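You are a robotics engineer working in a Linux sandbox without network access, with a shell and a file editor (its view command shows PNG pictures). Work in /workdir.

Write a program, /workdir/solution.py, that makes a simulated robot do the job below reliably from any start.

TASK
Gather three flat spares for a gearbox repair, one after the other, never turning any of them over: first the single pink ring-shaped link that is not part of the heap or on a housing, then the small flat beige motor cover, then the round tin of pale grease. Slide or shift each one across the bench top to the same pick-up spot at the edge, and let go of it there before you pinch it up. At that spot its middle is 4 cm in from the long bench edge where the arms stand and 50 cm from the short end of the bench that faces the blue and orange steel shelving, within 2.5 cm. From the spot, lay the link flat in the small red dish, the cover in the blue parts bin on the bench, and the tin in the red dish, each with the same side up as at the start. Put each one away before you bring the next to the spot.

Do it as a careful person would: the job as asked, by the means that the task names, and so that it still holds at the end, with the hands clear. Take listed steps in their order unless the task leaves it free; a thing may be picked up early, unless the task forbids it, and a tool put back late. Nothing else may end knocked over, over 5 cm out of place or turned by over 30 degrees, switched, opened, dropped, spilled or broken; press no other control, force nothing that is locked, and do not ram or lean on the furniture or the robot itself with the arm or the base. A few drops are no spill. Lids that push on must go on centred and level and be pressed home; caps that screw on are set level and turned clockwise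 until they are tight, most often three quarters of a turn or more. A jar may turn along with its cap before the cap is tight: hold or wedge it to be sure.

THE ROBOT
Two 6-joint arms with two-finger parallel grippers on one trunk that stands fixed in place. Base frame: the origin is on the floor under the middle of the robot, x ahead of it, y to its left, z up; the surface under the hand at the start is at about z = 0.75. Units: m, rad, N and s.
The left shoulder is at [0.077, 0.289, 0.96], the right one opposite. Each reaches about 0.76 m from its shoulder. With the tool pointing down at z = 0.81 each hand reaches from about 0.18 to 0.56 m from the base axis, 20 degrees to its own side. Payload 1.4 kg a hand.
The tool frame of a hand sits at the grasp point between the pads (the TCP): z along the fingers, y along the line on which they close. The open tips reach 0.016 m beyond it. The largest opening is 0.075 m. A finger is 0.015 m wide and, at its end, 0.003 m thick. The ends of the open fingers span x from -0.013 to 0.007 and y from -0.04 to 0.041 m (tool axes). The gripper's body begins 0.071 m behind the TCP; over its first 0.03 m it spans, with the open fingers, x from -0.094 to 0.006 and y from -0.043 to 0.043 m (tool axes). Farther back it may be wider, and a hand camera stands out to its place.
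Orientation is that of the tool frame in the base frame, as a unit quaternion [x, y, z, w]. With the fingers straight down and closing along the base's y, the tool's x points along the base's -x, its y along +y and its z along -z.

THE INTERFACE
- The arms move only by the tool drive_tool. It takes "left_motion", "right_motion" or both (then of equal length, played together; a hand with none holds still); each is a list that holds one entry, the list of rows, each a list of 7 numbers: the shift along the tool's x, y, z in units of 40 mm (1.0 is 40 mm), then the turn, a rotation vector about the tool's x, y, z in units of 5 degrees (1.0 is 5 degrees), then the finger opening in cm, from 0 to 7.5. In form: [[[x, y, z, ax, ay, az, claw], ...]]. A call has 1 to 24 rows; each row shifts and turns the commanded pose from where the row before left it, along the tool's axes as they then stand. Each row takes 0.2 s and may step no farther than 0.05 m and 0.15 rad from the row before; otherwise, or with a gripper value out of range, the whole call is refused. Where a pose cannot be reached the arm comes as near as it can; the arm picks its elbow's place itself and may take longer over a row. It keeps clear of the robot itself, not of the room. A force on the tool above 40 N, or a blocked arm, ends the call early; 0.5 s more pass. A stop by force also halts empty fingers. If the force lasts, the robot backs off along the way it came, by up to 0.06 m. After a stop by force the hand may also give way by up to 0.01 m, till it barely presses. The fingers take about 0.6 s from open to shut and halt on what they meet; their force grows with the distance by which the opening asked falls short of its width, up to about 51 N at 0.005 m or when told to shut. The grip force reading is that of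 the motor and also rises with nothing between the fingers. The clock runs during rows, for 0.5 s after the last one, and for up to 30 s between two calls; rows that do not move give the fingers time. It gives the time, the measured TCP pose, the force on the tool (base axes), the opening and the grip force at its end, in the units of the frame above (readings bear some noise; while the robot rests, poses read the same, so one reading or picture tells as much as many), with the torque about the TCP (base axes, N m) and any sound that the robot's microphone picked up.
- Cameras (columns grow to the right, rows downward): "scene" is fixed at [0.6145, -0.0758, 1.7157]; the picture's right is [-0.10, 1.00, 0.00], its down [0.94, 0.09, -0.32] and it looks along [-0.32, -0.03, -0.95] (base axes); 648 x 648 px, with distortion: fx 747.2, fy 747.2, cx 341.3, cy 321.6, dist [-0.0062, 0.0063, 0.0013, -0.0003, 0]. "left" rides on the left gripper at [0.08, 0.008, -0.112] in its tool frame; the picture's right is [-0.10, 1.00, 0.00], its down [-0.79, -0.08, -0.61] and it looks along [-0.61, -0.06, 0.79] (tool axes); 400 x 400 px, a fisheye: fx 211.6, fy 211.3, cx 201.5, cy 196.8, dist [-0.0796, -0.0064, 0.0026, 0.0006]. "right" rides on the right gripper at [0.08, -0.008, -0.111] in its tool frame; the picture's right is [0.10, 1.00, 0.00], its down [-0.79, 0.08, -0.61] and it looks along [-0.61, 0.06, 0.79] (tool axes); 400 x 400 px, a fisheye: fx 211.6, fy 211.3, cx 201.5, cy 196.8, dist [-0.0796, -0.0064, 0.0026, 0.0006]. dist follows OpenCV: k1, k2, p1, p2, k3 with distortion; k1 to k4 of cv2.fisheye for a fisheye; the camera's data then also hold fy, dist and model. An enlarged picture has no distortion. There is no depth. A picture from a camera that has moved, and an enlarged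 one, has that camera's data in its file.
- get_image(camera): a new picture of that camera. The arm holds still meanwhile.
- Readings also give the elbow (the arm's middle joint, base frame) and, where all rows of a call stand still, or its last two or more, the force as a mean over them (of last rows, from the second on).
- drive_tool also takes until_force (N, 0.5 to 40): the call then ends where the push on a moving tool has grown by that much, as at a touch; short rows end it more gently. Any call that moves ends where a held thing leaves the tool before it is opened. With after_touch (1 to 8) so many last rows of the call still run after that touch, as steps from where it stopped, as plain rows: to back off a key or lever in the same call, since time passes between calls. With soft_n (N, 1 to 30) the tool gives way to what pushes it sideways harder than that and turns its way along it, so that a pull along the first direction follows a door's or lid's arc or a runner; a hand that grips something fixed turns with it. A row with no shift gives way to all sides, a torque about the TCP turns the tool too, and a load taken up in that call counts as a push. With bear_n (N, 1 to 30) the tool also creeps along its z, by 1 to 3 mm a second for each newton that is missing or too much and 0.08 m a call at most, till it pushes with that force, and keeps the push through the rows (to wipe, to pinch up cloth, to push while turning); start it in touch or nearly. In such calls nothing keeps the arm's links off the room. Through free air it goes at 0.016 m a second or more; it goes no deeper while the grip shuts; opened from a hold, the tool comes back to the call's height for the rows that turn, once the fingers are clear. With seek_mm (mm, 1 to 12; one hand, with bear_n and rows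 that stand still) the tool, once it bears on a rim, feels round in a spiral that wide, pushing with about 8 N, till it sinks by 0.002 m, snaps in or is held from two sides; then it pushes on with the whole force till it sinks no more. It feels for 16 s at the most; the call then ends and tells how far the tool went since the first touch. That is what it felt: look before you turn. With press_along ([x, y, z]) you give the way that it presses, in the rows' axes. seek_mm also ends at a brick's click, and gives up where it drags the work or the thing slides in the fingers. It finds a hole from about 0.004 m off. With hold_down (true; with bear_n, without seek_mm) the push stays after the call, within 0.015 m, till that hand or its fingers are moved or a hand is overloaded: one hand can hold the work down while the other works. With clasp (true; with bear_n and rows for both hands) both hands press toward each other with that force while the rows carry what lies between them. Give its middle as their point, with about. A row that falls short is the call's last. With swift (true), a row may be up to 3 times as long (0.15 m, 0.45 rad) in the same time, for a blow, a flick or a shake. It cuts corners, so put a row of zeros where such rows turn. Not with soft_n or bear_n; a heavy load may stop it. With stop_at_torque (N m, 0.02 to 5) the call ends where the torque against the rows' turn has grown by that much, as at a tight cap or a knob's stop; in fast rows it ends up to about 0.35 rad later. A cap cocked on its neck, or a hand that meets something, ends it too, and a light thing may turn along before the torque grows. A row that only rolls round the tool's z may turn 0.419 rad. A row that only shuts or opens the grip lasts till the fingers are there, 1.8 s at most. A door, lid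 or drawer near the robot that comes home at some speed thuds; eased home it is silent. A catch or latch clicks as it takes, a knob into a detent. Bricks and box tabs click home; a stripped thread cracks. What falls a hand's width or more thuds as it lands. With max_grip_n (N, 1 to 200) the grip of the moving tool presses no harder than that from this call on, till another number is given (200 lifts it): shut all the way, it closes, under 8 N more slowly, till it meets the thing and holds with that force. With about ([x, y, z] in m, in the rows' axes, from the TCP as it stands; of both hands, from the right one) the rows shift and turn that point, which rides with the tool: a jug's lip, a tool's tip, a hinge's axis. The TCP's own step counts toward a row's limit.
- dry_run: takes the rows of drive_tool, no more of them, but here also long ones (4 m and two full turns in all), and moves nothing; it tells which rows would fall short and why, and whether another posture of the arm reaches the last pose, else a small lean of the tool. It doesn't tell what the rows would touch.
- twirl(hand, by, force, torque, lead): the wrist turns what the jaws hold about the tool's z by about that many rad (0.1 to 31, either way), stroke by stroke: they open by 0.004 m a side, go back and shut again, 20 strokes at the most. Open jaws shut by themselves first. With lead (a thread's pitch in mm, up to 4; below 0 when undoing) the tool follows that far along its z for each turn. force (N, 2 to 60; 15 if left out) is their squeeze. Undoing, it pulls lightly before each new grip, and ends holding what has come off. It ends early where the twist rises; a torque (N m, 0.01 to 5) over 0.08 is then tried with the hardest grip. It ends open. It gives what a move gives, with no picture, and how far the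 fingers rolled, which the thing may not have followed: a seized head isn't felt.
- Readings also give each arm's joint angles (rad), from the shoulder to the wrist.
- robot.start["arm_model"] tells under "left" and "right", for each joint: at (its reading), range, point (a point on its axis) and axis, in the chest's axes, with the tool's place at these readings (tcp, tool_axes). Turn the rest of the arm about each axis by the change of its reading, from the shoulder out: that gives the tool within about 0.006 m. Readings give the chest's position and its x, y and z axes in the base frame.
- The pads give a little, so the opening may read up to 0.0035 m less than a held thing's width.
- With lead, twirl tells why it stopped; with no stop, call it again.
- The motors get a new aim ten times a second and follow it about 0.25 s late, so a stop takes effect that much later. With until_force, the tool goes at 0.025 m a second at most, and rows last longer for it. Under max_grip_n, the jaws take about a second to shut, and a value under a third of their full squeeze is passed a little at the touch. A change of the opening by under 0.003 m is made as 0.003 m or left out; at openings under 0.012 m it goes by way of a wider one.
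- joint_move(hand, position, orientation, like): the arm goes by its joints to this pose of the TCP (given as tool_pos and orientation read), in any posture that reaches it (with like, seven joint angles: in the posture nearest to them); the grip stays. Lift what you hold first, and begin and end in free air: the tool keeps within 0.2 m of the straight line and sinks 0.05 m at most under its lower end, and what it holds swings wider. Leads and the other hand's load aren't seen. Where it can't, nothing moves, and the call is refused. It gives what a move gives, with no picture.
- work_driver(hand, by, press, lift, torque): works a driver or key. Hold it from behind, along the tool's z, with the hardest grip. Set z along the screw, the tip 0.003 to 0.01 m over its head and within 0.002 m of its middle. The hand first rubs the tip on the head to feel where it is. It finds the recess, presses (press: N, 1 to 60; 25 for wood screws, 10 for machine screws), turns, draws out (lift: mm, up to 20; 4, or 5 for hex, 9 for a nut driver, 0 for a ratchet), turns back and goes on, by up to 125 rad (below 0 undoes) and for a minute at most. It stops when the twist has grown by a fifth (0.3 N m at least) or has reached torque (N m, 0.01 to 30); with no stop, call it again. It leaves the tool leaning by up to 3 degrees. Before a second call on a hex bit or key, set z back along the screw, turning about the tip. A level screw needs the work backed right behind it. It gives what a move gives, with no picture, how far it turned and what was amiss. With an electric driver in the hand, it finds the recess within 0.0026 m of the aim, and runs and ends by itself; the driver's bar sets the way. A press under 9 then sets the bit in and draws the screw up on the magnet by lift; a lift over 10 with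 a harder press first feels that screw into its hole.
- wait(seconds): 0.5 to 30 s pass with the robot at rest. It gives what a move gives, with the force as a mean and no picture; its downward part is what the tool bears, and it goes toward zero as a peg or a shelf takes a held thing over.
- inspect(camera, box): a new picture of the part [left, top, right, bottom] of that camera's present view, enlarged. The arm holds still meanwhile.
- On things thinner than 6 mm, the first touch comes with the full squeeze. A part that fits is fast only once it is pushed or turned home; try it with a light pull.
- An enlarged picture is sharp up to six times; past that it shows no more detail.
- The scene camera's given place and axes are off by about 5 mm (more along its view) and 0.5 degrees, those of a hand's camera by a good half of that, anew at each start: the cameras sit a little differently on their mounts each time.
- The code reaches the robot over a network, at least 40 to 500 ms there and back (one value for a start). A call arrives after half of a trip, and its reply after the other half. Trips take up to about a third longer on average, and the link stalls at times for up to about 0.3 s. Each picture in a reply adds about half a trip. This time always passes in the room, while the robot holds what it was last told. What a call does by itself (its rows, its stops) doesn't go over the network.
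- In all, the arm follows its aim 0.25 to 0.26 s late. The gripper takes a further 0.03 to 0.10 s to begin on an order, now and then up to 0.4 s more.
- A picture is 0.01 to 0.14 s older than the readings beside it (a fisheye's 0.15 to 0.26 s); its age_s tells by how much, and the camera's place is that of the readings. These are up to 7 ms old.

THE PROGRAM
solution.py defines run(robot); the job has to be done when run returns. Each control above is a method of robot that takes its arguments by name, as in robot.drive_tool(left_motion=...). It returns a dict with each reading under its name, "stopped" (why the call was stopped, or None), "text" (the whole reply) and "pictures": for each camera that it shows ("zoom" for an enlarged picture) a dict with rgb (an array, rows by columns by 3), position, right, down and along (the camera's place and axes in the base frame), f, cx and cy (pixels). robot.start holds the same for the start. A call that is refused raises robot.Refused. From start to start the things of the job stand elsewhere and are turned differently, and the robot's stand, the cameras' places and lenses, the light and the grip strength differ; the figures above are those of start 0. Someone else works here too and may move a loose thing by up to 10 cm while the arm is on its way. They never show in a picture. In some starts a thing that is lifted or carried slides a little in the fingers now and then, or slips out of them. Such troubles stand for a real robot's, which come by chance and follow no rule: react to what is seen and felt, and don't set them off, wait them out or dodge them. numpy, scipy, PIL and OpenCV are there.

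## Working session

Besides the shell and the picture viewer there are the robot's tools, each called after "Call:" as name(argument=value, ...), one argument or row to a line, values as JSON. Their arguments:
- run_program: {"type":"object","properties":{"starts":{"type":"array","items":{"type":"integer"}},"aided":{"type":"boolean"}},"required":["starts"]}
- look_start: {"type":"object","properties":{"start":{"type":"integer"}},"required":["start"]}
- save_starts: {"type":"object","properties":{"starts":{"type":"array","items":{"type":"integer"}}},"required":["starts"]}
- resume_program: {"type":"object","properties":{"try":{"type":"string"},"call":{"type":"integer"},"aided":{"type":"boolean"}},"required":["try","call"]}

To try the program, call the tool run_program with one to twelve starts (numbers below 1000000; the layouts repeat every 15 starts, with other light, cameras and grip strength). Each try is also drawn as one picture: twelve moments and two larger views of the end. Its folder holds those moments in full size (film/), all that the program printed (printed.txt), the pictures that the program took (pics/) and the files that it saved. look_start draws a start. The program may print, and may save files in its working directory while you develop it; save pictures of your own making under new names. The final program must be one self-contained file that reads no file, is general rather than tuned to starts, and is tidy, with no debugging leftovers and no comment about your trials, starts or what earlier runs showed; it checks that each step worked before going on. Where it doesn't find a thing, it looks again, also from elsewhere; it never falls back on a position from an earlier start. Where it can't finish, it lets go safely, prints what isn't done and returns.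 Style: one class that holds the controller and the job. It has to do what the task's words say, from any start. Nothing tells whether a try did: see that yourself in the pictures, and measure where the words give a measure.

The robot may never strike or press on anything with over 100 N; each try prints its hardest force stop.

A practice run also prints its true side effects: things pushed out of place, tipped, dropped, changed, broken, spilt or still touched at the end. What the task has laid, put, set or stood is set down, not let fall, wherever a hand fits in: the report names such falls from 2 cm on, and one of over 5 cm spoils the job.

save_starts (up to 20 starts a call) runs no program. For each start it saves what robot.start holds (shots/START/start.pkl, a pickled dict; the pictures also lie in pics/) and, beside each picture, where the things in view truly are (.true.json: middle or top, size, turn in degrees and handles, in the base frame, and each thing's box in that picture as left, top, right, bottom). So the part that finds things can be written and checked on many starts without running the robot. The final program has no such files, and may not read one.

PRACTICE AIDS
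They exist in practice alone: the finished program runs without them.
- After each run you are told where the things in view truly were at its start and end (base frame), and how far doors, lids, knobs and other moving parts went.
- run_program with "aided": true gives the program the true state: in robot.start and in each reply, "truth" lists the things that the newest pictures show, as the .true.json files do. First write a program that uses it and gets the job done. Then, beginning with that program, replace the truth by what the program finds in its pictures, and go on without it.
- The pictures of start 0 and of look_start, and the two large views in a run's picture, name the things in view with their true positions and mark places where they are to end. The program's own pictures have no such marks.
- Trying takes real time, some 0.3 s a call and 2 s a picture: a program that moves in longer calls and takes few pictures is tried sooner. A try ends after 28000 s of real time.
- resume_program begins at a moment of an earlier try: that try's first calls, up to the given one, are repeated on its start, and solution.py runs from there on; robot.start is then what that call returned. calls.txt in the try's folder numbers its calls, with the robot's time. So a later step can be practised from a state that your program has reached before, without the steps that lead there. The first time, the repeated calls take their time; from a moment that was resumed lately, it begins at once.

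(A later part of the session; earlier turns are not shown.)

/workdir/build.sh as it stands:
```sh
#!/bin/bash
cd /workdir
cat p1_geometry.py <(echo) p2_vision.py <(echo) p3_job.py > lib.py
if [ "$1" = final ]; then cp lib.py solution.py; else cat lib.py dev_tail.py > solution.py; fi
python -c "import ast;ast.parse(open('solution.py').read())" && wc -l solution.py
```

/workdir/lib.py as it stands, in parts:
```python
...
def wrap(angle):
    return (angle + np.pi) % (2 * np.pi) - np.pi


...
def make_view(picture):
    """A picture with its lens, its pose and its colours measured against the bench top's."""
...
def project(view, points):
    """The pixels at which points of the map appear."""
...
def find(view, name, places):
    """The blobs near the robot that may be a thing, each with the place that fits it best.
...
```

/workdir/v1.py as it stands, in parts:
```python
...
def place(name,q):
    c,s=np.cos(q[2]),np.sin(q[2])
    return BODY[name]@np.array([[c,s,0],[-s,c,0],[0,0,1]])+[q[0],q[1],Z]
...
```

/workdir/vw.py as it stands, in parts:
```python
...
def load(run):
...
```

Call:
run_program(
  starts=[1015,1016,1017,1018,1019,1020,1021,1022,1023,1024,1025,1026],
  aided=false,
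)

```text
start 1015: the program ran to its end; ended at 387 s after 317 calls; force stops 0; side effects: none; picture: runs/034_start1015/film.png
truly, at the start (base frame, m): crank link middle [0.344, -0.167, 0.752], turned -48.0 degrees; bare bench strip top [0.345, 0.25, 0.75], turned 90.0 degrees; reject dish top [0.471, -0.06, 0.754], turned -33.0 degrees; motor cover middle [0.262, 0.037, 0.756], turned 87.0 degrees; pin bin top [0.509, -0.246, 0.754], turned -80.0 degrees; grease tin middle [0.325, 0.059, 0.76], turned 105.0 degrees; pin bin middle [0.509, -0.246, 0.787], turned -80.0 degrees; reject dish middle [0.471, -0.06, 0.762], turned -33.0 degrees; marker pen middle [0.61, -0.02, 0.759], turned 102.0 degrees; rubber stamp middle [0.65, -0.37, 0.789], turned -180.0 degrees; ink pad middle [0.575, -0.475, 0.758], turned 90.0 degrees
truly, at the end (base frame, m): crank link middle [0.458, -0.044, 0.756], turned 28.0 degrees; bare bench strip top [0.345, 0.25, 0.75], turned 90.0 degrees; reject dish top [0.473, -0.059, 0.754], turned -33.0 degrees; motor cover middle [0.476, -0.254, 0.76], turned 10.0 degrees; pin bin top [0.509, -0.246, 0.754], turned -80.0 degrees; grease tin middle [0.488, -0.068, 0.764], turned 27.0 degrees; pin bin middle [0.509, -0.246, 0.787], turned -80.0 degrees; bare housing middle [0.561, 0.396, 0.761], turned 81.0 degrees; ink pad middle [0.575, -0.475, 0.758], turned 90.0 degrees; bare housing middle [0.559, 0.647, 0.761], turned 94.0 degrees; screw tray middle [0.615, 0.525, 0.758], turned 93.0 degrees
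truly, parts that move: count key slides from 0 (shut) to 2 (open) mm: -0 at the start, -0 to -0 on the way, -0 at the end; zero key slides from 0 (shut) to 2 (open) mm: -0 at the start, -0 to -0 on the way, -0 at the end; contact arm turns from -4 (shut) to 100 (open) degrees: 100 at the start, 100 to 100 on the way, 100 at the end
Trouble with the link: it is no longer at the spot.
The link lies in the dish.
The cover lies in the bin.
The tin lies in the dish.

start 1016: the program ran to its end; ended at 330 s after 269 calls; force stops 0; side effects: none; picture: runs/034_start1016/film.png
truly, at the start (base frame, m): crank link middle [0.442, -0.117, 0.752], turned -162.0 degrees; bare bench strip top [0.395, 0.25, 0.75], turned 90.0 degrees; reject dish top [0.505, 0.048, 0.754], turned -85.0 degrees; motor cover middle [0.412, -0.05, 0.756], turned 125.0 degrees; pin bin top [0.594, -0.228, 0.754], turned 75.0 degrees; grease tin middle [0.39, 0.17, 0.76], turned 144.0 degrees; reject dish middle [0.505, 0.048, 0.762], turned -85.0 degrees; pin bin middle [0.594, -0.228, 0.787], turned 75.0 degrees; marker pen middle [0.66, -0.02, 0.759], turned 102.0 degrees
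truly, at the end (base frame, m): crank link middle [0.511, 0.071, 0.756], turned -26.0 degrees; bare bench strip top [0.395, 0.25, 0.75], turned 90.0 degrees; reject dish top [0.505, 0.048, 0.754], turned -85.0 degrees; motor cover middle [0.55, -0.219, 0.76], turned -15.0 degrees; pin bin top [0.594, -0.228, 0.754], turned 75.0 degrees; grease tin middle [0.51, 0.034, 0.764], turned -115.0 degrees; bare housing middle [0.611, 0.396, 0.761], turned 81.0 degrees
truly, parts that move: zero key slides from 0 (shut) to 2 (open) mm: -0 at the start, -0 to -0 on the way, -0 at the end; count key slides from 0 (shut) to 2 (open) mm: -0 at the start, -0 to -0 on the way, -0 at the end; contact arm turns from -4 (shut) to 100 (open) degrees: 100 at the start, 100 to 100 on the way, 100 at the end
The link lies in the dish.
The cover lies in the bin.
The tin lies in the dish.

start 1017: the program ran to its end; ended at 395 s after 299 calls; force stops 0; side effects: none; picture: runs/034_start1017/film.png
truly, at the start (base frame, m): crank link middle [0.371, -0.095, 0.752], turned 133.0 degrees; bare bench strip top [0.345, 0.3, 0.75], turned 90.0 degrees; reject dish top [0.437, 0.015, 0.754], turned -114.0 degrees; motor cover middle [0.256, 0.061, 0.756], turned 7.0 degrees; pin bin top [0.508, -0.232, 0.754], turned 170.0 degrees; grease tin middle [0.248, 0.144, 0.76], turned 68.0 degrees; reject dish middle [0.437, 0.015, 0.762], turned -114.0 degrees; pin bin middle [0.508, -0.232, 0.787], turned 170.0 degrees; marker pen middle [0.61, 0.03, 0.759], turned 102.0 degrees
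truly, at the end (base frame, m): crank link middle [0.424, -0.003, 0.756], turned 127.0 degrees; bare bench strip top [0.345, 0.3, 0.75], turned 90.0 degrees; reject dish top [0.437, 0.015, 0.754], turned -114.0 degrees; motor cover middle [0.502, -0.275, 0.76], turned 79.0 degrees; pin bin top [0.508, -0.232, 0.754], turned 170.0 degrees; grease tin middle [0.445, 0.026, 0.764], turned 97.0 degrees; bare housing middle [0.561, 0.446, 0.761], turned 81.0 degrees; pin bin middle [0.508, -0.232, 0.787], turned 170.0 degrees; ink pad middle [0.575, -0.425, 0.758], turned 90.0 degrees
truly, parts that move: contact arm turns from -4 (shut) to 100 (open) degrees: 100 at the start, 100 to 100 on the way, 100 at the end; count key slides from 0 (shut) to 2 (open) mm: -0 at the start, -0 to -0 on the way, -0 at the end
The link lies in the dish.
The cover lies in the bin.
The tin lies in the dish.

start 1018: the program ran to its end; ended at 390 s after 309 calls; force stops 0; side effects: none; picture: runs/034_start1018/film.png
truly, at the start (base frame, m): crank link middle [0.448, -0.118, 0.752], turned -78.0 degrees; bare bench strip top [0.395, 0.3, 0.75], turned 90.0 degrees; reject dish top [0.487, 0.082, 0.754], turned 94.0 degrees; motor cover middle [0.344, 0.058, 0.756], turned -20.0 degrees; pin bin top [0.555, -0.238, 0.754], turned 178.0 degrees; grease tin middle [0.329, 0.127, 0.76], turned -96.0 degrees; reject dish middle [0.487, 0.082, 0.762], turned 94.0 degrees; pin bin middle [0.555, -0.238, 0.787], turned 178.0 degrees; marker pen middle [0.66, 0.03, 0.759], turned 102.0 degrees
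truly, at the end (base frame, m): crank link middle [0.494, 0.105, 0.756], turned -24.0 degrees; bare bench strip top [0.395, 0.3, 0.75], turned 90.0 degrees; reject dish top [0.488, 0.082, 0.754], turned 95.0 degrees; motor cover middle [0.542, -0.239, 0.76], turned 178.0 degrees; pin bin top [0.555, -0.238, 0.754], turned 178.0 degrees; grease tin middle [0.494, 0.068, 0.764], turned 19.0 degrees; bare housing middle [0.611, 0.446, 0.761], turned 81.0 degrees; pin bin middle [0.555, -0.238, 0.787], turned 178.0 degrees
truly, parts that move: count key slides from 0 (shut) to 2 (open) mm: -0 at the start, -0 to -0 on the way, -0 at the end; zero key slides from 0 (shut) to 2 (open) mm: -0 at the start, -0 to -0 on the way, -0 at the end; contact arm turns from -4 (shut) to 100 (open) degrees: 100 at the start, 100 to 100 on the way, 100 at the end
Trouble with the tin: it is no longer at the spot.
The link lies in the dish.
The cover lies in the bin.
The tin lies in the dish.

start 1019: the program ran to its end; ended at 382 s after 273 calls; force stops 0; side effects: none; picture: runs/034_start1019/film.png
truly, at the start (base frame, m): crank link middle [0.386, -0.169, 0.752], turned 74.0 degrees; bare bench strip top [0.345, 0.3, 0.75], turned 90.0 degrees; reject dish top [0.433, 0.063, 0.754], turned -98.0 degrees; motor cover middle [0.305, 0.011, 0.756], turned 8.0 degrees; pin bin top [0.606, -0.186, 0.754], turned -177.0 degrees; grease tin middle [0.323, 0.121, 0.76], turned 136.0 degrees; reject dish middle [0.433, 0.063, 0.762], turned -98.0 degrees; pin bin middle [0.606, -0.186, 0.787], turned -177.0 degrees; marker pen middle [0.61, 0.03, 0.759], turned 102.0 degrees
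truly, at the end (base frame, m): crank link middle [0.429, 0.043, 0.756], turned 142.0 degrees; bare bench strip top [0.345, 0.3, 0.75], turned 90.0 degrees; reject dish top [0.433, 0.063, 0.754], turned -98.0 degrees; motor cover middle [0.58, -0.225, 0.76], turned 3.0 degrees; pin bin top [0.606, -0.186, 0.754], turned -177.0 degrees; grease tin middle [0.438, 0.079, 0.764], turned 155.0 degrees; bare housing middle [0.561, 0.446, 0.761], turned 81.0 degrees; ink pad middle [0.575, -0.425, 0.758], turned 90.0 degrees
truly, parts that move: count key slides from 0 (shut) to 2 (open) mm: -0 at the start, -0 to -0 on the way, -0 at the end; zero key slides from 0 (shut) to 2 (open) mm: -0 at the start, -0 to -0 on the way, -0 at the end; contact arm turns from -4 (shut) to 100 (open) degrees: 100 at the start, 100 to 100 on the way, 100 at the end
The link lies in the dish.
The cover lies in the bin.
The tin lies in the dish.

start 1020: the program ran to its end; ended at 302 s after 266 calls; force stops 0; side effects: none; picture: runs/034_start1020/film.png
truly, at the start (base frame, m): crank link middle [0.416, -0.078, 0.752], turned 80.0 degrees; bare bench strip top [0.395, 0.25, 0.75], turned 90.0 degrees; reject dish top [0.484, 0.013, 0.754], turned 74.0 degrees; motor cover middle [0.291, -0.013, 0.756], turned -152.0 degrees; pin bin top [0.555, -0.252, 0.754], turned 93.0 degrees; grease tin middle [0.35, 0.065, 0.76], turned -95.0 degrees; pin bin middle [0.555, -0.252, 0.787], turned 93.0 degrees; reject dish middle [0.484, 0.013, 0.762], turned 74.0 degrees
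truly, at the end (base frame, m): crank link middle [0.476, -0.007, 0.756], turned 136.0 degrees; bare bench strip top [0.395, 0.25, 0.75], turned 90.0 degrees; reject dish top [0.484, 0.013, 0.754], turned 74.0 degrees; motor cover middle [0.513, -0.257, 0.76], turned -177.0 degrees; pin bin top [0.555, -0.253, 0.754], turned 93.0 degrees; grease tin middle [0.486, 0.029, 0.764], turned 72.0 degrees; pin bin middle [0.555, -0.253, 0.787], turned 93.0 degrees; bare housing middle [0.611, 0.396, 0.761], turned 81.0 degrees
truly, parts that move: count key slides from 0 (shut) to 2 (open) mm: -0 at the start, -0 to -0 on the way, -0 at the end; contact arm turns from -4 (shut) to 100 (open) degrees: 100 at the start, 100 to 100 on the way, 100 at the end
The link lies in the dish.
The cover lies in the bin.
The tin lies in the dish.

start 1021: the program ran to its end; ended at 379 s after 345 calls; force stops 0; side effects: none; picture: runs/034_start1021/film.png
truly, at the start (base frame, m): crank link middle [0.449, -0.081, 0.752], turned 90.0 degrees; bare bench strip top [0.395, 0.3, 0.75], turned 90.0 degrees; reject dish top [0.488, -0.008, 0.754], turned -75.0 degrees; motor cover middle [0.39, -0.049, 0.756], turned -35.0 degrees; pin bin top [0.535, -0.21, 0.754], turned 101.0 degrees; grease tin middle [0.322, 0.156, 0.76], turned 157.0 degrees; reject dish middle [0.488, -0.008, 0.762], turned -75.0 degrees; pin bin middle [0.535, -0.21, 0.787], turned 101.0 degrees
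truly, at the end (base frame, m): crank link middle [0.492, -0.029, 0.756], turned -5.0 degrees; bare bench strip top [0.395, 0.3, 0.75], turned 90.0 degrees; reject dish top [0.488, -0.008, 0.754], turned -75.0 degrees; motor cover middle [0.493, -0.219, 0.76], turned -169.0 degrees; pin bin top [0.535, -0.21, 0.754], turned 101.0 degrees; grease tin middle [0.483, 0.002, 0.764], turned 122.0 degrees; bare housing middle [0.611, 0.446, 0.761], turned 81.0 degrees; pin bin middle [0.535, -0.21, 0.787], turned 101.0 degrees
truly, parts that move: count key slides from 0 (shut) to 2 (open) mm: -0 at the start, -0 to -0 on the way, -0 at the end; zero key slides from 0 (shut) to 2 (open) mm: -0 at the start, -0 to -0 on the way, -0 at the end; contact arm turns from -4 (shut) to 100 (open) degrees: 100 at the start, 100 to 100 on the way, 100 at the end
Trouble with the tin: the right hand stopped (stopped in row 6 (right hand): the held thing left the tool; the commanded pose is now the measured one).
The link lies in the dish.
The cover lies in the bin.
The tin lies in the dish.

start 1022: the program ran to its end; ended at 776 s after 549 calls; force stops 0; side effects: none; picture: runs/034_start1022/film.png
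truly, at the start (base frame, m): crank link middle [0.466, -0.074, 0.752], turned -53.0 degrees; bare bench strip top [0.445, 0.3, 0.75], turned 90.0 degrees; reject dish top [0.535, 0.091, 0.754], turned 3.0 degrees; motor cover middle [0.383, 0.01, 0.756], turned -143.0 degrees; pin bin top [0.606, -0.209, 0.754], turned 1.0 degrees; grease tin middle [0.385, 0.112, 0.76], turned -42.0 degrees; reject dish middle [0.535, 0.091, 0.762], turned 3.0 degrees; pin bin middle [0.606, -0.209, 0.787], turned 1.0 degrees
truly, at the end (base frame, m): crank link middle [0.509, 0.096, 0.756], turned 65.0 degrees; bare bench strip top [0.445, 0.3, 0.75], turned 90.0 degrees; reject dish top [0.535, 0.091, 0.754], turned 3.0 degrees; motor cover middle [0.583, -0.228, 0.76], turned -179.0 degrees; pin bin top [0.607, -0.209, 0.754], turned 1.0 degrees; grease tin middle [0.548, 0.088, 0.764], turned 38.0 degrees
truly, parts that move: count key slides from 0 (shut) to 2 (open) mm: -0 at the start, -0 to -0 on the way, -0 at the end; zero key slides from 0 (shut) to 2 (open) mm: -0 at the start, -0 to -0 on the way, -0 at the end; contact arm turns from -4 (shut) to 100 (open) degrees: 100 at the start, 100 to 100 on the way, 100 at the end
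Trouble with the link: the fingers do not hold it.
Trouble with the link: the fingers do not hold it.
Trouble with the link: the hand's camera does not see it.
The link lies in the dish.
The cover lies in the bin.
The tin lies in the dish.

start 1023: the program ran to its end; ended at 419 s after 302 calls; force stops 0; side effects: none; picture: runs/034_start1023/film.png
truly, at the start (base frame, m): crank link middle [0.313, -0.159, 0.752], turned -90.0 degrees; bare bench strip top [0.345, 0.25, 0.75], turned 90.0 degrees; reject dish top [0.426, -0.05, 0.754], turned 170.0 degrees; motor cover middle [0.257, 0.021, 0.756], turned -39.0 degrees; pin bin top [0.484, -0.285, 0.754], turned -74.0 degrees; grease tin middle [0.289, 0.094, 0.76], turned -31.0 degrees; pin bin middle [0.484, -0.285, 0.787], turned -74.0 degrees; reject dish middle [0.426, -0.05, 0.762], turned 170.0 degrees; marker pen middle [0.61, -0.02, 0.759], turned 102.0 degrees; rubber stamp middle [0.65, -0.37, 0.789], turned -180.0 degrees; ink pad middle [0.575, -0.475, 0.758], turned 90.0 degrees
truly, at the end (base frame, m): crank link middle [0.449, -0.058, 0.756], turned -128.0 degrees; bare bench strip top [0.345, 0.25, 0.75], turned 90.0 degrees; reject dish top [0.425, -0.051, 0.754], turned 170.0 degrees; motor cover middle [0.433, -0.301, 0.76], turned 15.0 degrees; pin bin top [0.484, -0.285, 0.754], turned -74.0 degrees; grease tin middle [0.415, -0.049, 0.764], turned -9.0 degrees; pin bin middle [0.484, -0.285, 0.787], turned -74.0 degrees; bare housing middle [0.561, 0.396, 0.761], turned 81.0 degrees; ink pad middle [0.575, -0.475, 0.758], turned 90.0 degrees; bare housing middle [0.559, 0.648, 0.761], turned 94.0 degrees; screw tray middle [0.615, 0.525, 0.758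], turned 93.0 degrees
truly, parts that move: count key slides from 0 (shut) to 2 (open) mm: -0 at the start, -0 to -0 on the way, -0 at the end; zero key slides from 0 (shut) to 2 (open) mm: -0 at the start, -0 to -0 on the way, -0 at the end; contact arm turns from -4 (shut) to 100 (open) degrees: 100 at the start, 100 to 100 on the way, 100 at the end
Trouble with the tin: the right hand stopped (stopped in row 15 (right hand): the held thing left the tool; the commanded pose is now the measured one).
The link lies in the dish.
The cover lies in the bin.
The tin lies in the dish.

start 1024: the program ran to its end; ended at 344 s after 272 calls; force stops 0; side effects: none; picture: runs/034_start1024/film.png
truly, at the start (base frame, m): crank link middle [0.362, -0.142, 0.752], turned -179.0 degrees; bare bench strip top [0.345, 0.3, 0.75], turned 90.0 degrees; reject dish top [0.427, 0.019, 0.754], turned 58.0 degrees; motor cover middle [0.266, 0.013, 0.756], turned 40.0 degrees; pin bin top [0.508, -0.19, 0.754], turned -5.0 degrees; grease tin middle [0.316, 0.084, 0.76], turned 87.0 degrees; reject dish middle [0.427, 0.019, 0.762], turned 58.0 degrees; pin bin middle [0.508, -0.19, 0.787], turned -5.0 degrees; marker pen middle [0.61, 0.03, 0.759], turned 102.0 degrees
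truly, at the end (base frame, m): crank link middle [0.41, -0.002, 0.756], turned 119.0 degrees; bare bench strip top [0.345, 0.3, 0.75], turned 90.0 degrees; reject dish top [0.428, 0.02, 0.754], turned 58.0 degrees; motor cover middle [0.502, -0.217, 0.76], turned 85.0 degrees; pin bin top [0.508, -0.19, 0.754], turned -5.0 degrees; grease tin middle [0.431, 0.026, 0.764], turned -18.0 degrees; bare housing middle [0.561, 0.446, 0.761], turned 81.0 degrees; ink pad middle [0.575, -0.425, 0.758], turned 90.0 degrees; pin bin middle [0.508, -0.19, 0.787], turned -5.0 degrees
truly, parts that move: count key slides from 0 (shut) to 2 (open) mm: -0 at the start, -0 to -0 on the way, -0 at the end; contact arm turns from -4 (shut) to 100 (open) degrees: 100 at the start, 100 to 100 on the way, 100 at the end; zero key slides from 0 (shut) to 2 (open) mm: -0 at the start, -0 to -0 on the way, -0 at the end
The link lies in the dish.
The cover lies in the bin.
The tin lies in the dish.

start 1025: the program ran to its end; ended at 319 s after 281 calls; force stops 0; side effects: none; picture: runs/034_start1025/film.png
truly, at the start (base frame, m): crank link middle [0.371, -0.053, 0.752], turned -104.0 degrees; bare bench strip top [0.345, 0.35, 0.75], turned 90.0 degrees; reject dish top [0.45, 0.075, 0.754], turned 62.0 degrees; motor cover middle [0.232, 0.078, 0.756], turned -60.0 degrees; pin bin top [0.564, -0.122, 0.754], turned 112.0 degrees; grease tin middle [0.314, 0.101, 0.76], turned -28.0 degrees; reject dish middle [0.45, 0.075, 0.762], turned 62.0 degrees; pin bin middle [0.564, -0.122, 0.787], turned 112.0 degrees; marker pen middle [0.61, 0.08, 0.759], turned 102.0 degrees; rubber stamp middle [0.65, -0.27, 0.789], turned -180.0 degrees; ink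 pad middle [0.575, -0.375, 0.758], turned 90.0 degrees
truly, at the end (base frame, m): crank link middle [0.467, 0.097, 0.756], turned -53.0 degrees; bare bench strip top [0.345, 0.35, 0.75], turned 90.0 degrees; reject dish top [0.451, 0.077, 0.754], turned 62.0 degrees; motor cover middle [0.526, -0.139, 0.76], turned -158.0 degrees; pin bin top [0.564, -0.122, 0.754], turned 112.0 degrees; grease tin middle [0.441, 0.066, 0.764], turned -96.0 degrees; bare housing middle [0.561, 0.496, 0.761], turned 81.0 degrees; ink pad middle [0.575, -0.375, 0.758], turned 90.0 degrees
truly, parts that move: count key slides from 0 (shut) to 2 (open) mm: -0 at the start, -0 to -0 on the way, -0 at the end; zero key slides from 0 (shut) to 2 (open) mm: -0 at the start, -0 to -0 on the way, -0 at the end; contact arm turns from -4 (shut) to 100 (open) degrees: 100 at the start, 100 to 100 on the way, 100 at the end
The link lies in the dish.
The cover lies in the bin.
The tin lies in the dish.

start 1026: the program ran to its end; ended at 319 s after 282 calls; force stops 0; side effects: none; picture: runs/034_start1026/film.png
truly, at the start (base frame, m): crank link middle [0.477, 0.056, 0.752], turned -47.0 degrees; bare bench strip top [0.445, 0.35, 0.75], turned 90.0 degrees; reject dish top [0.555, 0.071, 0.754], turned -179.0 degrees; motor cover middle [0.391, 0.071, 0.756], turned 20.0 degrees; pin bin top [0.637, -0.109, 0.754], turned 100.0 degrees; grease tin middle [0.419, 0.226, 0.76], turned -131.0 degrees; reject dish middle [0.555, 0.071, 0.762], turned -179.0 degrees; pin bin middle [0.637, -0.109, 0.787], turned 100.0 degrees
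truly, at the end (base frame, m): crank link middle [0.537, 0.071, 0.756], turned -87.0 degrees; bare bench strip top [0.445, 0.35, 0.75], turned 90.0 degrees; reject dish top [0.556, 0.071, 0.754], turned -179.0 degrees; motor cover middle [0.58, -0.134, 0.76], turned 10.0 degrees; pin bin top [0.637, -0.109, 0.754], turned 100.0 degrees; grease tin middle [0.572, 0.07, 0.764], turned -45.0 degrees
truly, parts that move: contact arm turns from -4 (shut) to 100 (open) degrees: 100 at the start, 100 to 100 on the way, 100 at the end
The link lies in the dish.
The cover lies in the bin.
The tin lies in the dish.
```

```bash
cd /workdir && python judge.py runs/034_start* 2>&1 | cut -c1-200; ls runs/034_start1022 runs/034_start1022/film | head -40; cat judge.py
```

```text
034_start1015 offset spread [2 3] link 4mm@82 5mm@134 | cover 0mm@221 | tin 0mm@308
034_start1016 offset spread [5 3] link 8mm@76 | cover 7mm@164 | tin 2mm@261
034_start1017 offset spread [1 4] link 6mm@94 | cover 2mm@201 | tin 5mm@293
034_start1018 offset spread [3 2] link 7mm@81 | cover 4mm@166 | tin 3mm@253 6mm@298
034_start1019 offset spread [2 1] link 4mm@85 | cover 6mm@175 | tin 4mm@263
034_start1020 offset spread [1 2] link 5mm@73 | cover 3mm@170 | tin 2mm@257
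034_start1021 offset spread [3 2] link 4mm@91 | cover 9mm@190 | tin 8mm@281 14mm@305 8mm@333
034_start1022 offset spread [1 3] link 56mm@308 11mm@354 3mm@387 | cover 4mm@464 | tin 1mm@550
034_start1023 offset spread [3 3] link 6mm@70 | cover 7mm@160 | tin 9mm@244 7mm@296
034_start1024 offset spread [6 3] link 4mm@90 | cover 10mm@142 11mm@147 1mm@178 | tin 5mm@263
034_start1025 offset spread [4 3] link 7mm@80 7mm@84 | cover 7mm@184 | tin 6mm@269
034_start1026 offset spread [0 4] link 6mm@98 | cover 8mm@180 | tin 8mm@273
runs/034_start1022:
calls.txt
film
film.png
pics
printed.txt
solution.py

runs/034_start1022/film:
00_0s.png
01_55s.png
02_95s.png
03_177s.png
04_305s.png
05_376s.png
06_457s.png
07_524s.png
08_601s.png
09_710s.png
10_725s.png
11_776s.png
"""judge.py RUNDIR... : from the scene pictures of a run, where each spare was seen lying free, against the true spot"""
import sys, json, glob, re, os, numpy as np, cv2
from lib import *
NAME={'crank link':'link','motor cover':'cover','grease tin':'tin','reject dish':'dish','pin bin':'bin'}
def pic(path):
    p=json.load(open(path[:-4]+'.json')); p['rgb']=cv2.imread(path)[...,::-1]; return make_view(p)
for run in sys.argv[1:]:
    s=int(run.rstrip('/').split('start')[-1]); t=json.load(open(f'shots/{s%15}/pics/000_scene.true.json')); t=t if isinstance(t,list) else t['things']
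    T={NAME[x['name']]:np.array((x.get('centre') or x['top'])[:2]) for x in t if x['name'] in NAME}
    strip=[x['top'] for x in t if 'strip' in x['name']][0]; spot=np.array([strip[0]-.095,strip[1]-.35])
    files=sorted(glob.glob(run+'/pics/*_scene.png'),key=lambda f:int(os.path.basename(f).split('_')[0]))
    v=pic(files[1]); P={}
    for n in THINGS:
        b=[b for b in find(v,n,P) if n in T and distance(b.place,T[n])<0.05]
        if b: P[n]=max(b,key=lambda b:b.overlap).place
    offs=np.array([P[n][:2]-T[n] for n in('link','cover','tin') if n in P]); off=np.median(offs,axis=0)
    last={}
    for f in files[1:]:
        v=pic(f)
        for n in('link','cover','tin'):
            for b in find(v,n,{k:P[k] for k in('dish','bin') if k in P}):
                d=b.place[:2]-off-spot
                if b.overlap>0.6 and b.share>0.8 and np.hypot(*d)<0.06 and all(overlap(v,o,np.r_[b.place[:3],a,1],b)<b.overlap for o in('cover','tin') if o!=n for a in(0,.8,1.6,2.4)):
                    last.setdefault(n,[]).append((int(os.path.basename(f).split('_')[0]),int(round(np.hypot(*d)*1000))))
    print(os.path.basename(run.rstrip('/')),'offset spread',np.round(np.ptp(offs,axis=0)*1000).astype(int),' | '.join(f'{n} '+' '.join(f'{d}mm@{c}' for c,d in last.get(n,[])[-3:]) for n in('link','cover','tin')))
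```

```bash
cd /workdir && cat > endpics.py <<'E'
"""endpics.py RUNDIR... : crops of the dish in the last scene picture of each run -> /tmp/v.png"""
import sys, json, glob, os, cv2, numpy as np
from lib import *
NAME={'reject dish':'dish','pin bin':'bin'}
tiles=[]
for run in sys.argv[1:]:
    s=int(run.rstrip('/').split('start')[-1]); t=json.load(open(f'shots/{s%15}/pics/000_scene.true.json')); t=t if isinstance(t,list) else t['things']
    T={NAME[x['name']]:np.array((x.get('centre') or x['top'])) for x in t if x['name'] in NAME}
    f=sorted(glob.glob(run+'/pics/*_scene.png'),key=lambda f:int(os.path.basename(f).split('_')[0]))[-1]
    p=json.load(open(f[:-4]+'.json')); im=cv2.imread(f); p['rgb']=im[...,::-1]; v=make_view(p); row=[]
    for n,h in(('dish',50),('bin',105)):
        c=project(v,T[n])[0]; row.append(cv2.resize(cv2.getRectSubPix(cv2.copyMakeBorder(im,200,200,200,200,0),(2*h,2*h),(c[0]+200,c[1]+200)),(190,190),interpolation=cv2.INTER_CUBIC))
    tile=np.hstack(row); cv2.putText(tile,str(s),(3,14),0,.5,(0,255,255),1); tiles.append(tile)
while len(tiles)%3: tiles.append(tiles[0]*0)
cv2.imwrite('/tmp/v.png',np.vstack([np.hstack(tiles[i:i+3]) for i in range(0,len(tiles),3)]))
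E
python endpics.py runs/034_start*
```

```text
(no output)
```

View /tmp/v.png

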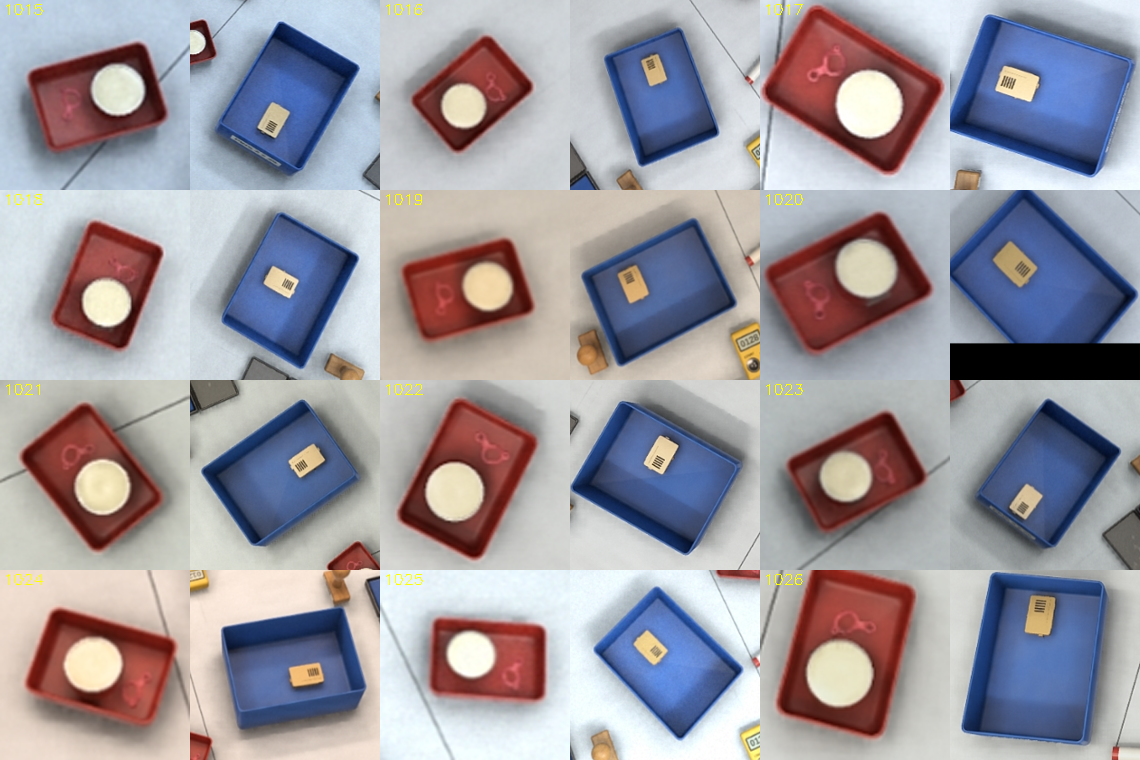

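```bash
cd /workdir && cat > trace.py <<'E'
"""trace.py RUNDIR name : where a spare shows in each scene picture"""
import sys, json, glob, os, cv2
from lib import *
run,n=sys.argv[1:3]; last=None
for f in sorted(glob.glob(run+'/pics/*_scene.png'),key=lambda f:int(os.path.basename(f).split('_')[0])):
    p=json.load(open(f[:-4]+'.json')); p['rgb']=cv2.imread(f)[...,::-1]; v=make_view(p)
    b=[b for b in find(v,n,{}) if b.overlap>.6 and abs(b.place[1])<.3 and b.place[0]<.62]
    print(os.path.basename(f)[:3],*[f'[{x.place[0]*1000:.0f} {x.place[1]*1000:.0f} y{np.degrees(wrap(x.place[3])):.0f} s{x.place[4]:.0f}]' for x in b],end='; ')
E
python trace.py runs/034_start1022 link; echo; awk '{print $1,$4}' runs/034_start1022/calls.txt | sed -n 20,320p | awk '{k=substr($2,1,1); printf "%s", (k=="d"?".":k); if(NR%20==0) printf "|%d ",$1}'; ls runs/034_start1022/pics/*.png | sed 's/.*\///; s/.png//' | head -90 | tr '\n' ' '
```

```text
000 [469 -81 y-37 s1]; 004 [469 -81 y-37 s1]; 030 [469 -81 y-37 s1]; 033; 081 [351 -54 y39 s1]; 085; 109 [332 -1 y-8 s1]; 114 [333 -1 y38 s-1]; 148 [343 2 y42 s1]; 152; 207 [347 6 y43 s1]; 210; 257 [345 2 y41 s1]; 260; 264 [345 2 y42 s1]; 266; 308 [347 1 y42 s1]; 313; 354 [350 -45 y41 s1]; 357; 387 [351 -54 y71 s1]; 389; 406; 429; 430; 433; 464; 467; 483; 508; 509; 512; 550; 552; 567; 589; 
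.g.g.g.gg...........|39 ....g.......g.....g.|59 .......gi.gg........|79 ......g...gi..gg....|99 ............g.......|119 ....gi.gg...........|139 ....................|159 .g.....g.....g...gi.|179 gg..................|199 ..............g.....|219 g...gi.gg..g.gg.....|239 ....................|259 ........g....gii..gg|279 ....................|299 ....g.....g......gi.|319 g000_left 000_right 000_scene 004_scene 005_zoom 006_zoom 007_zoom 008_zoom 009_zoom 012_left 013_zoom 014_left 016_left 020_right 021_zoom 022_right 025_right 027_right 030_scene 033_scene 034_right 053_right 063_right 070_right 081_scene 082_zoom 085_scene 086_left 103_left 109_scene 110_zoom 114_scene 115_left 134_left 148_scene 149_zoom 152_scene 153_right 189_right 195_right 202_right 207_scene 208_zoom 210_scene 211_right 246_right 252_right 257_scene 258_zoom 260_scene 261_left 264_scene 266_scene 267_left 303_left 308_scene 309_zoom 310_zoom 313_scene 314_left 340_left 346_left 354_scene 355_zoom 357_scene 358_left 372_left 379_left 387_scene 389_scene 390_left 402_left 406_scene 407_left 425_left 429_scene 430_scene 433_scene 434_left 446_left 450_left 456_left 464_scene 465_zoom 467_scene 468_right 479_right 483_scene 484_right 506_right 
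```

```bash
cd /workdir && cat > tile.py <<'E'
import sys,cv2,numpy as np
run=sys.argv[1]; T=[]
for n in sys.argv[2:]:
    im=cv2.imread(f'{run}/pics/{n}.png')
    if 'zoom' not in n and 'scene' not in n: im=im[90:330,80:320]
    im=cv2.resize(im,(320,320),interpolation=cv2.INTER_CUBIC); cv2.putText(im,n,(3,14),0,.5,(0,255,255),1); T.append(im)
while len(T)%4: T.append(T[0]*0)
cv2.imwrite('/tmp/v.png',np.vstack([np.hstack(T[i:i+4]) for i in range(0,len(T),4)]))
E
python tile.py runs/034_start1022 082_zoom 086_left 103_left 110_zoom 115_left 134_left 149_zoom 153_right 189_right 195_right 208_zoom 246_right; sed -n 100,112p runs/034_start1022/calls.txt | cut -c1-100
```

```text
100 143.3 s drive_tool
101 144.3 s drive_tool
102 145.3 s drive_tool
103 146.3 s drive_tool
104 147.3 s drive_tool
105 148.4 s drive_tool
106 149.3 s drive_tool
107 150.3 s drive_tool
108 151.3 s drive_tool
109 152.3 s drive_tool
110 153.3 s drive_tool
111 154.2 s drive_tool
112 154.6 s get_image
```

View /tmp/v.png

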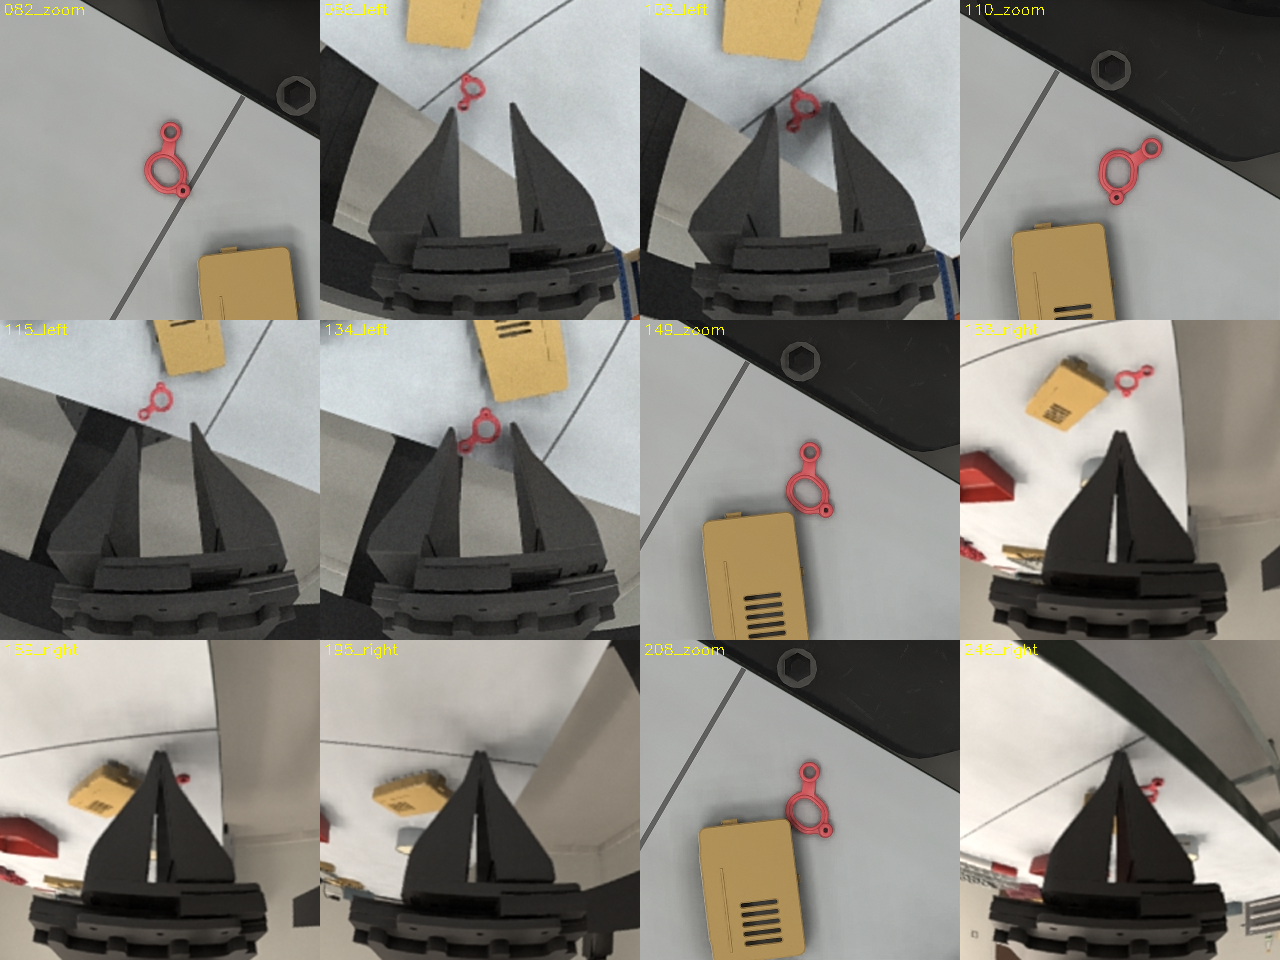

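```bash
cd /workdir && for r in 018 019 020 021 022 023 024 033; do n=$(cat runs/${r}_start*/dev.txt 2>/dev/null | grep -c "== pinch link"); f=$(cat runs/${r}_start*/dev.txt 2>/dev/null | grep -c "!! pinch the fingers do not hold"); echo "$r pinches $n nohold $f"; done; grep -l "!! pinch the fingers do not hold" runs/02[0-4]*/dev.txt runs/033*/dev.txt; ./build.sh dev
```

```text
018 pinches 25 nohold 0
019 pinches 25 nohold 1
020 pinches 26 nohold 1
021 pinches 0 nohold 0
022 pinches 31 nohold 0
023 pinches 24 nohold 0
024 pinches 28 nohold 0
033 pinches 26 nohold 0
runs/020_start73/dev.txt
1414 solution.py
```

Call:
run_program(
  starts=[1022],
  aided=true,
)

```text
start 1022: the program ran to its end; ended at 481 s after 344 calls; force stops 0; side effects: none; picture: runs/035_start1022/film.png
truly, at the start (base frame, m): crank link middle [0.466, -0.074, 0.752], turned -53.0 degrees; bare bench strip top [0.445, 0.3, 0.75], turned 90.0 degrees; reject dish top [0.535, 0.091, 0.754], turned 3.0 degrees; motor cover middle [0.383, 0.01, 0.756], turned -143.0 degrees; pin bin top [0.606, -0.209, 0.754], turned 1.0 degrees; grease tin middle [0.385, 0.112, 0.76], turned -42.0 degrees; reject dish middle [0.535, 0.091, 0.762], turned 3.0 degrees; pin bin middle [0.606, -0.209, 0.787], turned 1.0 degrees
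truly, at the end (base frame, m): crank link middle [0.51, 0.094, 0.756], turned 66.0 degrees; bare bench strip top [0.445, 0.3, 0.75], turned 90.0 degrees; reject dish top [0.536, 0.091, 0.754], turned 3.0 degrees; motor cover middle [0.586, -0.227, 0.76], turned -178.0 degrees; pin bin top [0.606, -0.209, 0.754], turned 1.0 degrees; grease tin middle [0.545, 0.093, 0.764], turned 26.0 degrees
truly, parts that move: count key slides from 0 (shut) to 2 (open) mm: -0 at the start, -0 to -0 on the way, -0 at the end; zero key slides from 0 (shut) to 2 (open) mm: -0 at the start, -0 to -0 on the way, -0 at the end; contact arm turns from -4 (shut) to 100 (open) degrees: 100 at the start, 100 to 100 on the way, 100 at the end
Trouble with the cover: the hand's camera does not see it.
Trouble with the cover: the hand's camera does not see it.
The link lies in the dish.
The cover lies in the bin.
The tin lies in the dish.
```

```bash
cd /workdir && grep -v "get_image\|inspect" runs/035_start1022/dev.txt | cut -c1-185 | sed -n '1,30p'; echo ...; grep -n "^== put_away link" runs/035_start1022/dev.txt; awk '/^== put_away link/{f=1} f&&/== carry/{exit} f' runs/035_start1022/dev.txt | grep -v "get_image\|inspect" | cut -c1-185; echo ...;  grep -B9 -A1 "!! hover_over" runs/035_start1022/dev.txt | grep -v "get_image\|inspect" | cut -c1-200
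```

```text
start  |link [466.0 -74.0 752.0] y-53 t0 |spot [350.0 -50.0] |cover [383.0 10.0 756.0] y-143 t0 |tin [385.0 112.0 760.0] y-42 t0 |dish [535.0 91.0 762.0] y3 t0 |bin [606.0 -209.0 787.0]
== withdraw
    1 t4 l n15 [246.8 449.2 985.1 0 -0] lag [-3.2 -0.8 0.1] g75.1/0 F [-3 -3 -2]  
    2 t7 r n12 [245.2 -448.9 985.8 -0 -1] lag [-4.8 1.1 0.8] g75.1/0 F [-2  2 -2]  
   note dish () True [538.7 85.9 750.0 3 1] d[3.7 -5.1] cands 0.98/1.01/0.98 (0.0s)
   note bin () True [609.1 -213.9 750.0 91 1] d[3.1 -4.9] cands 0.97/1.00/0.97 (0.1s)
   note link () True [468.7 -81.3 750.0 -37 1] d[2.7 -7.3] cands 0.97/1.02/0.97 (0.1s)
   note cover () True [386.3 4.8 750.0 37 1] d[3.3 -5.2] cands 0.94/0.98/0.94 (0.0s)
   note tin () True [388.3 107.2 750.0 30 1] d[3.3 -4.8] cands 0.98/1.01/0.98 (0.0s)
   survey dish[538.7 85.9 750.0 3 1] d[3.7 -5.1] bin[609.1 -213.9 750.0 91 1] d[3.1 -4.9] link[468.7 -81.3 750.0 -37 1] d[2.7 -7.3] cover[386.3 4.8 750.0 37 1] d[3.3 -5.2] tin[388.3 107
== calibrate left
    9 t12 l n7 [290.7 331.3 934.0 -0 1] lag [0.7 1.3 4.0] g75.1/0 F [2 1 2]  
   align left bin,cover,tin d [-0.5 4.2 17.1] shift [-0.5 4.2 17.1] turn [-2.6  2.5 -4.2]
    13 t16 l n8 [307.8 182.5 911.0 -17 -0] lag [-2.2 2.5 1.0] g75.1/0 F [-2  2  0]  
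   align left dish,bin,cover,tin d [0.3 -2.4 -12.6] shift [-0.1 1.8 4.5] turn [-0.6  3.1 -3.9]
== calibrate right
    15 t20 l n12 [249.3 450.5 984.5 0 0] lag [-0.7 0.5 -0.5] g75.1/0 F [-3 -2 -2]  
    16 t22 r n7 [290.5 -331.5 933.3 0 0] lag [0.5 -1.5 3.3] g75.1/0 F [ 0 -1  2]  
   align right dish,bin,link,cover,tin d [0.1 -0.9 -3.5] shift [0.1 -0.9 -3.5] turn [ 0.8  1.4 -0.1]
    20 t26 r n8 [305.5 -180.5 910.7 17 -0] lag [-4.5 -0.5 0.7] g75.1/0 F [-3 -1 -1]  
   align right bin,link,cover,tin d [-2.0 -5.5 2.1] shift [-1.8 -6.5 -1.4] turn [-1.2  0.7 -0.3]
    22 t29 r n6 [299.5 -249.5 986.5 0 5] lag [-0.5 0.5 -3.5] g75.1/0 F [ 0  1 -2]  
   align right dish,bin,link,cover,tin,edge d [-1.2 2.1 -1.4] shift [-3.1 -4.4 -2.7] turn [-0.4  1.1  0.4]
   prepare spot [351.6 -54.3 750.0] edge [310.9 312.6] mounts [-1.7 -1.2 1.5] [3.8 0.7 1.1] spot err [-1.4 1.9] (2.2s)
== withdraw
    24 t32 r n9 [248.3 -449.6 984.3 0 0] lag [-1.7 0.4 -0.7] g75.1/0 F [-2  2 -3]  
== locate
   survey dish[538.7 85.9 750.0 3 1] d[3.7 -5.1] bin[609.1 -213.9 750.0 91 1] d[3.1 -4.9] link[468.7 -81.3 750.0 -37 1] d[2.7 -7.3] cover[386.3 4.8 750.0 37 1] d[3.3 -5.2] tin[388.3 107
== slide_to_spot link dish
   plan_slide right [473.6 -84.3 751.6 -22 17] cost 5.8 path [414.7 -67.4 751.6 15 17] [355.9 -50.4 751.6 53 17] (1.9s)
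...
107:== put_away link dish
== put_away link dish
    70 t95 l n22 [360.4 -49.2 793.7 -125 12] lag [3.8 -0.6 7.6] g28.1/0 F [0 1 2]  
   survey dish[538.7 85.9 750.0 3 1] d[3.7 -5.1] bin[609.1 -213.9 750.0 91 1] d[3.1 -4.9] link?[354.2 -50.4 750.0 40 1] d[5.2 -6.4] cover[386.3 4.8 750.0 37 1] d[3.3 -5.2] tin[388.3 107
   align left bin,link,cover,tin,edge d [9.5 4.0 -9.0] shift [9.4 5.8 -4.5] turn [ 1.1  3.3 -4.5]
   note link (0.004,) True [354.2 -50.4 750.0 40 1] d[5.2 -6.4] cands 0.86/1.11/0.86 (0.1s)
   note link () True [353.6 -50.8 750.0 39 1] d[4.6 -6.8] cands 0.86/1.11/0.86 (0.1s)
   hover_over left [356.2 -49.1 751.1 -126 12] cost 3.7 (1.5s)
== pinch link
   plan_approach [0.0 0.0 11.0] (0.0s)
    73 t98 l n3 [359.8 -43.7 771.4 -125 11] lag [1.9 3.2 -4.7] g28.1/0 F [ 4 -4 -2]  
    74 t99 l n2 [357.2 -45.9 771.1 -125 11] lag [1.5 4.3 -4.0] g28.1/0 F [ 0 -1 -2]  
    75 t100 l n1 [356.6 -48.1 770.9 -126 11] lag [1.6 3.9 -1.2] g28.1/0 F [-2  4  0]  
    76 t101 l n1 [357.5 -49.5 771.0 -126 12] lag [2.7 3.1 1.9] g28.1/0 F [-1  1  1]  
    77 t102 l n1 [357.9 -51.9 770.3 -126 12] lag [3.9 0.5 4.2] g28.1/0 F [-2  4  2]  
    78 t103 l n1 [356.7 -50.9 767.2 -126 12] lag [3.7 -0.2 4.1] g28.1/0 F [ 3 -3  1]  
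    79 t104 l n1 [355.7 -49.3 764.1 -126 12] lag [3.0 0.3 4.0] g28.1/0 F [ 1 -1  0]  
    80 t105 l n1 [356.8 -50.6 763.8 -126 12] lag [3.9 -1.1 6.7] g28.1/0 F [0 1 2]  
    81 t106 l n2 [356.4 -49.6 760.5 -126 12] lag [3.9 -1.0 7.6] g28.1/0 F [ 1 -1  1]  
    82 t107 l n1 [356.6 -49.3 756.8 -126 12] lag [4.3 -1.1 7.0] g28.1/0 F [-1  1  3]  
    83 t108 l n1 [355.1 -49.7 753.5 -126 12] lag [3.1 -1.6 6.7] g28.1/0 F [ 2 -4  0]  
    84 t109 l n1 [355.8 -48.4 752.5 -126 12] lag [3.1 -0.7 8.7] g28.1/0 F [-1  1  3]  
    85 t110 l n1 [355.8 -48.4 752.3 -126 12] lag [2.9 -0.2 11.5] g28.1/0 F [-1  2  5]  
    86 t111 l n1 [355.7 -48.5 753.0 -126 12] lag [2.8 -0.3 3.7] g28.1/0 F [-1  2  1]  
   touch left dz 1.9
   note link () True [354.2 -51.5 750.0 40 1] d[5.2 -7.5] cands 0.87/1.06/0.87 (0.1s)
    88 t114 l n2 [353.3 -50.0 750.9 -125 12] lag [1.4 -0.3 3.5] g14.2/8 F [-2  3  0]   |link [346.0 -42.0 752.0] y28 t1
...
== put_away cover bin
    148 t201 r n19 [351.6 -55.0 794.2 38 17] lag [1.1 0.6 4.6] g51.0/0 F [ 0 -1  2]   |cover [362.0 -104.0 756.0] y-141 t0
   note cover () True [370.0 -129.3 750.0 39 1] d[3.0 -6.3] cands 0.94/0.99/0.94 (0.0s)
   survey dish[538.7 85.9 750.0 3 1] d[3.7 -5.1] bin[609.1 -213.9 750.0 91 1] d[3.1 -4.9] link[515.9 89.3 754.0 80 1] d[5.9 -5.7] cover[370.0 -129.3 750.0 39 1] d[3.0 -6.3] tin[388.3 107.2 750.0 30 1]
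   align right dish,bin,cover,edge d [-2.5 2.3 6.8] shift [4.3 -14.0 0.7] turn [-2.5  2.1  0.2]
   note cover () False  cands 0.55/0.99/0.55 (0.1s)
  !! hover_over the hand's camera does not see it
  !! put_away the hand's camera does not see it
--
   survey dish[538.7 85.9 750.0 3 1] d[3.7 -5.1] bin[609.1 -213.9 750.0 91 1] d[3.1 -4.9] link[515.9 89.3 754.0 80 1] d[5.9 -5.7] cover[351.5 -58.3 750.0 11 1] d[3.5 -6.3] tin[388.3 107.2 750.0 30 1] 
== put_away cover bin
    188 t258 r n19 [353.3 -57.2 794.3 10 17] lag [1.8 1.1 4.7] g51.0/0 F [0 0 1]  
   survey dish[538.7 85.9 750.0 3 1] d[3.7 -5.1] bin[609.1 -213.9 750.0 91 1] d[3.1 -4.9] link[515.9 89.3 754.0 80 1] d[5.9 -5.7] cover?[351.5 -58.3 750.0 11 1] d[3.5 -6.3] tin[388.3 107.2 750.0 30 1]
   align right bin,cover,tin,edge d [-0.8 1.0 -3.1] shift [6.3 -13.8 -5.1] turn [-1.9  0.8  0.3]
   note cover (0.004,) False  cands  (0.1s)
   note cover () False  cands  (0.1s)
  !! hover_over the hand's camera does not see it
  !! put_away the hand's camera does not see it
```

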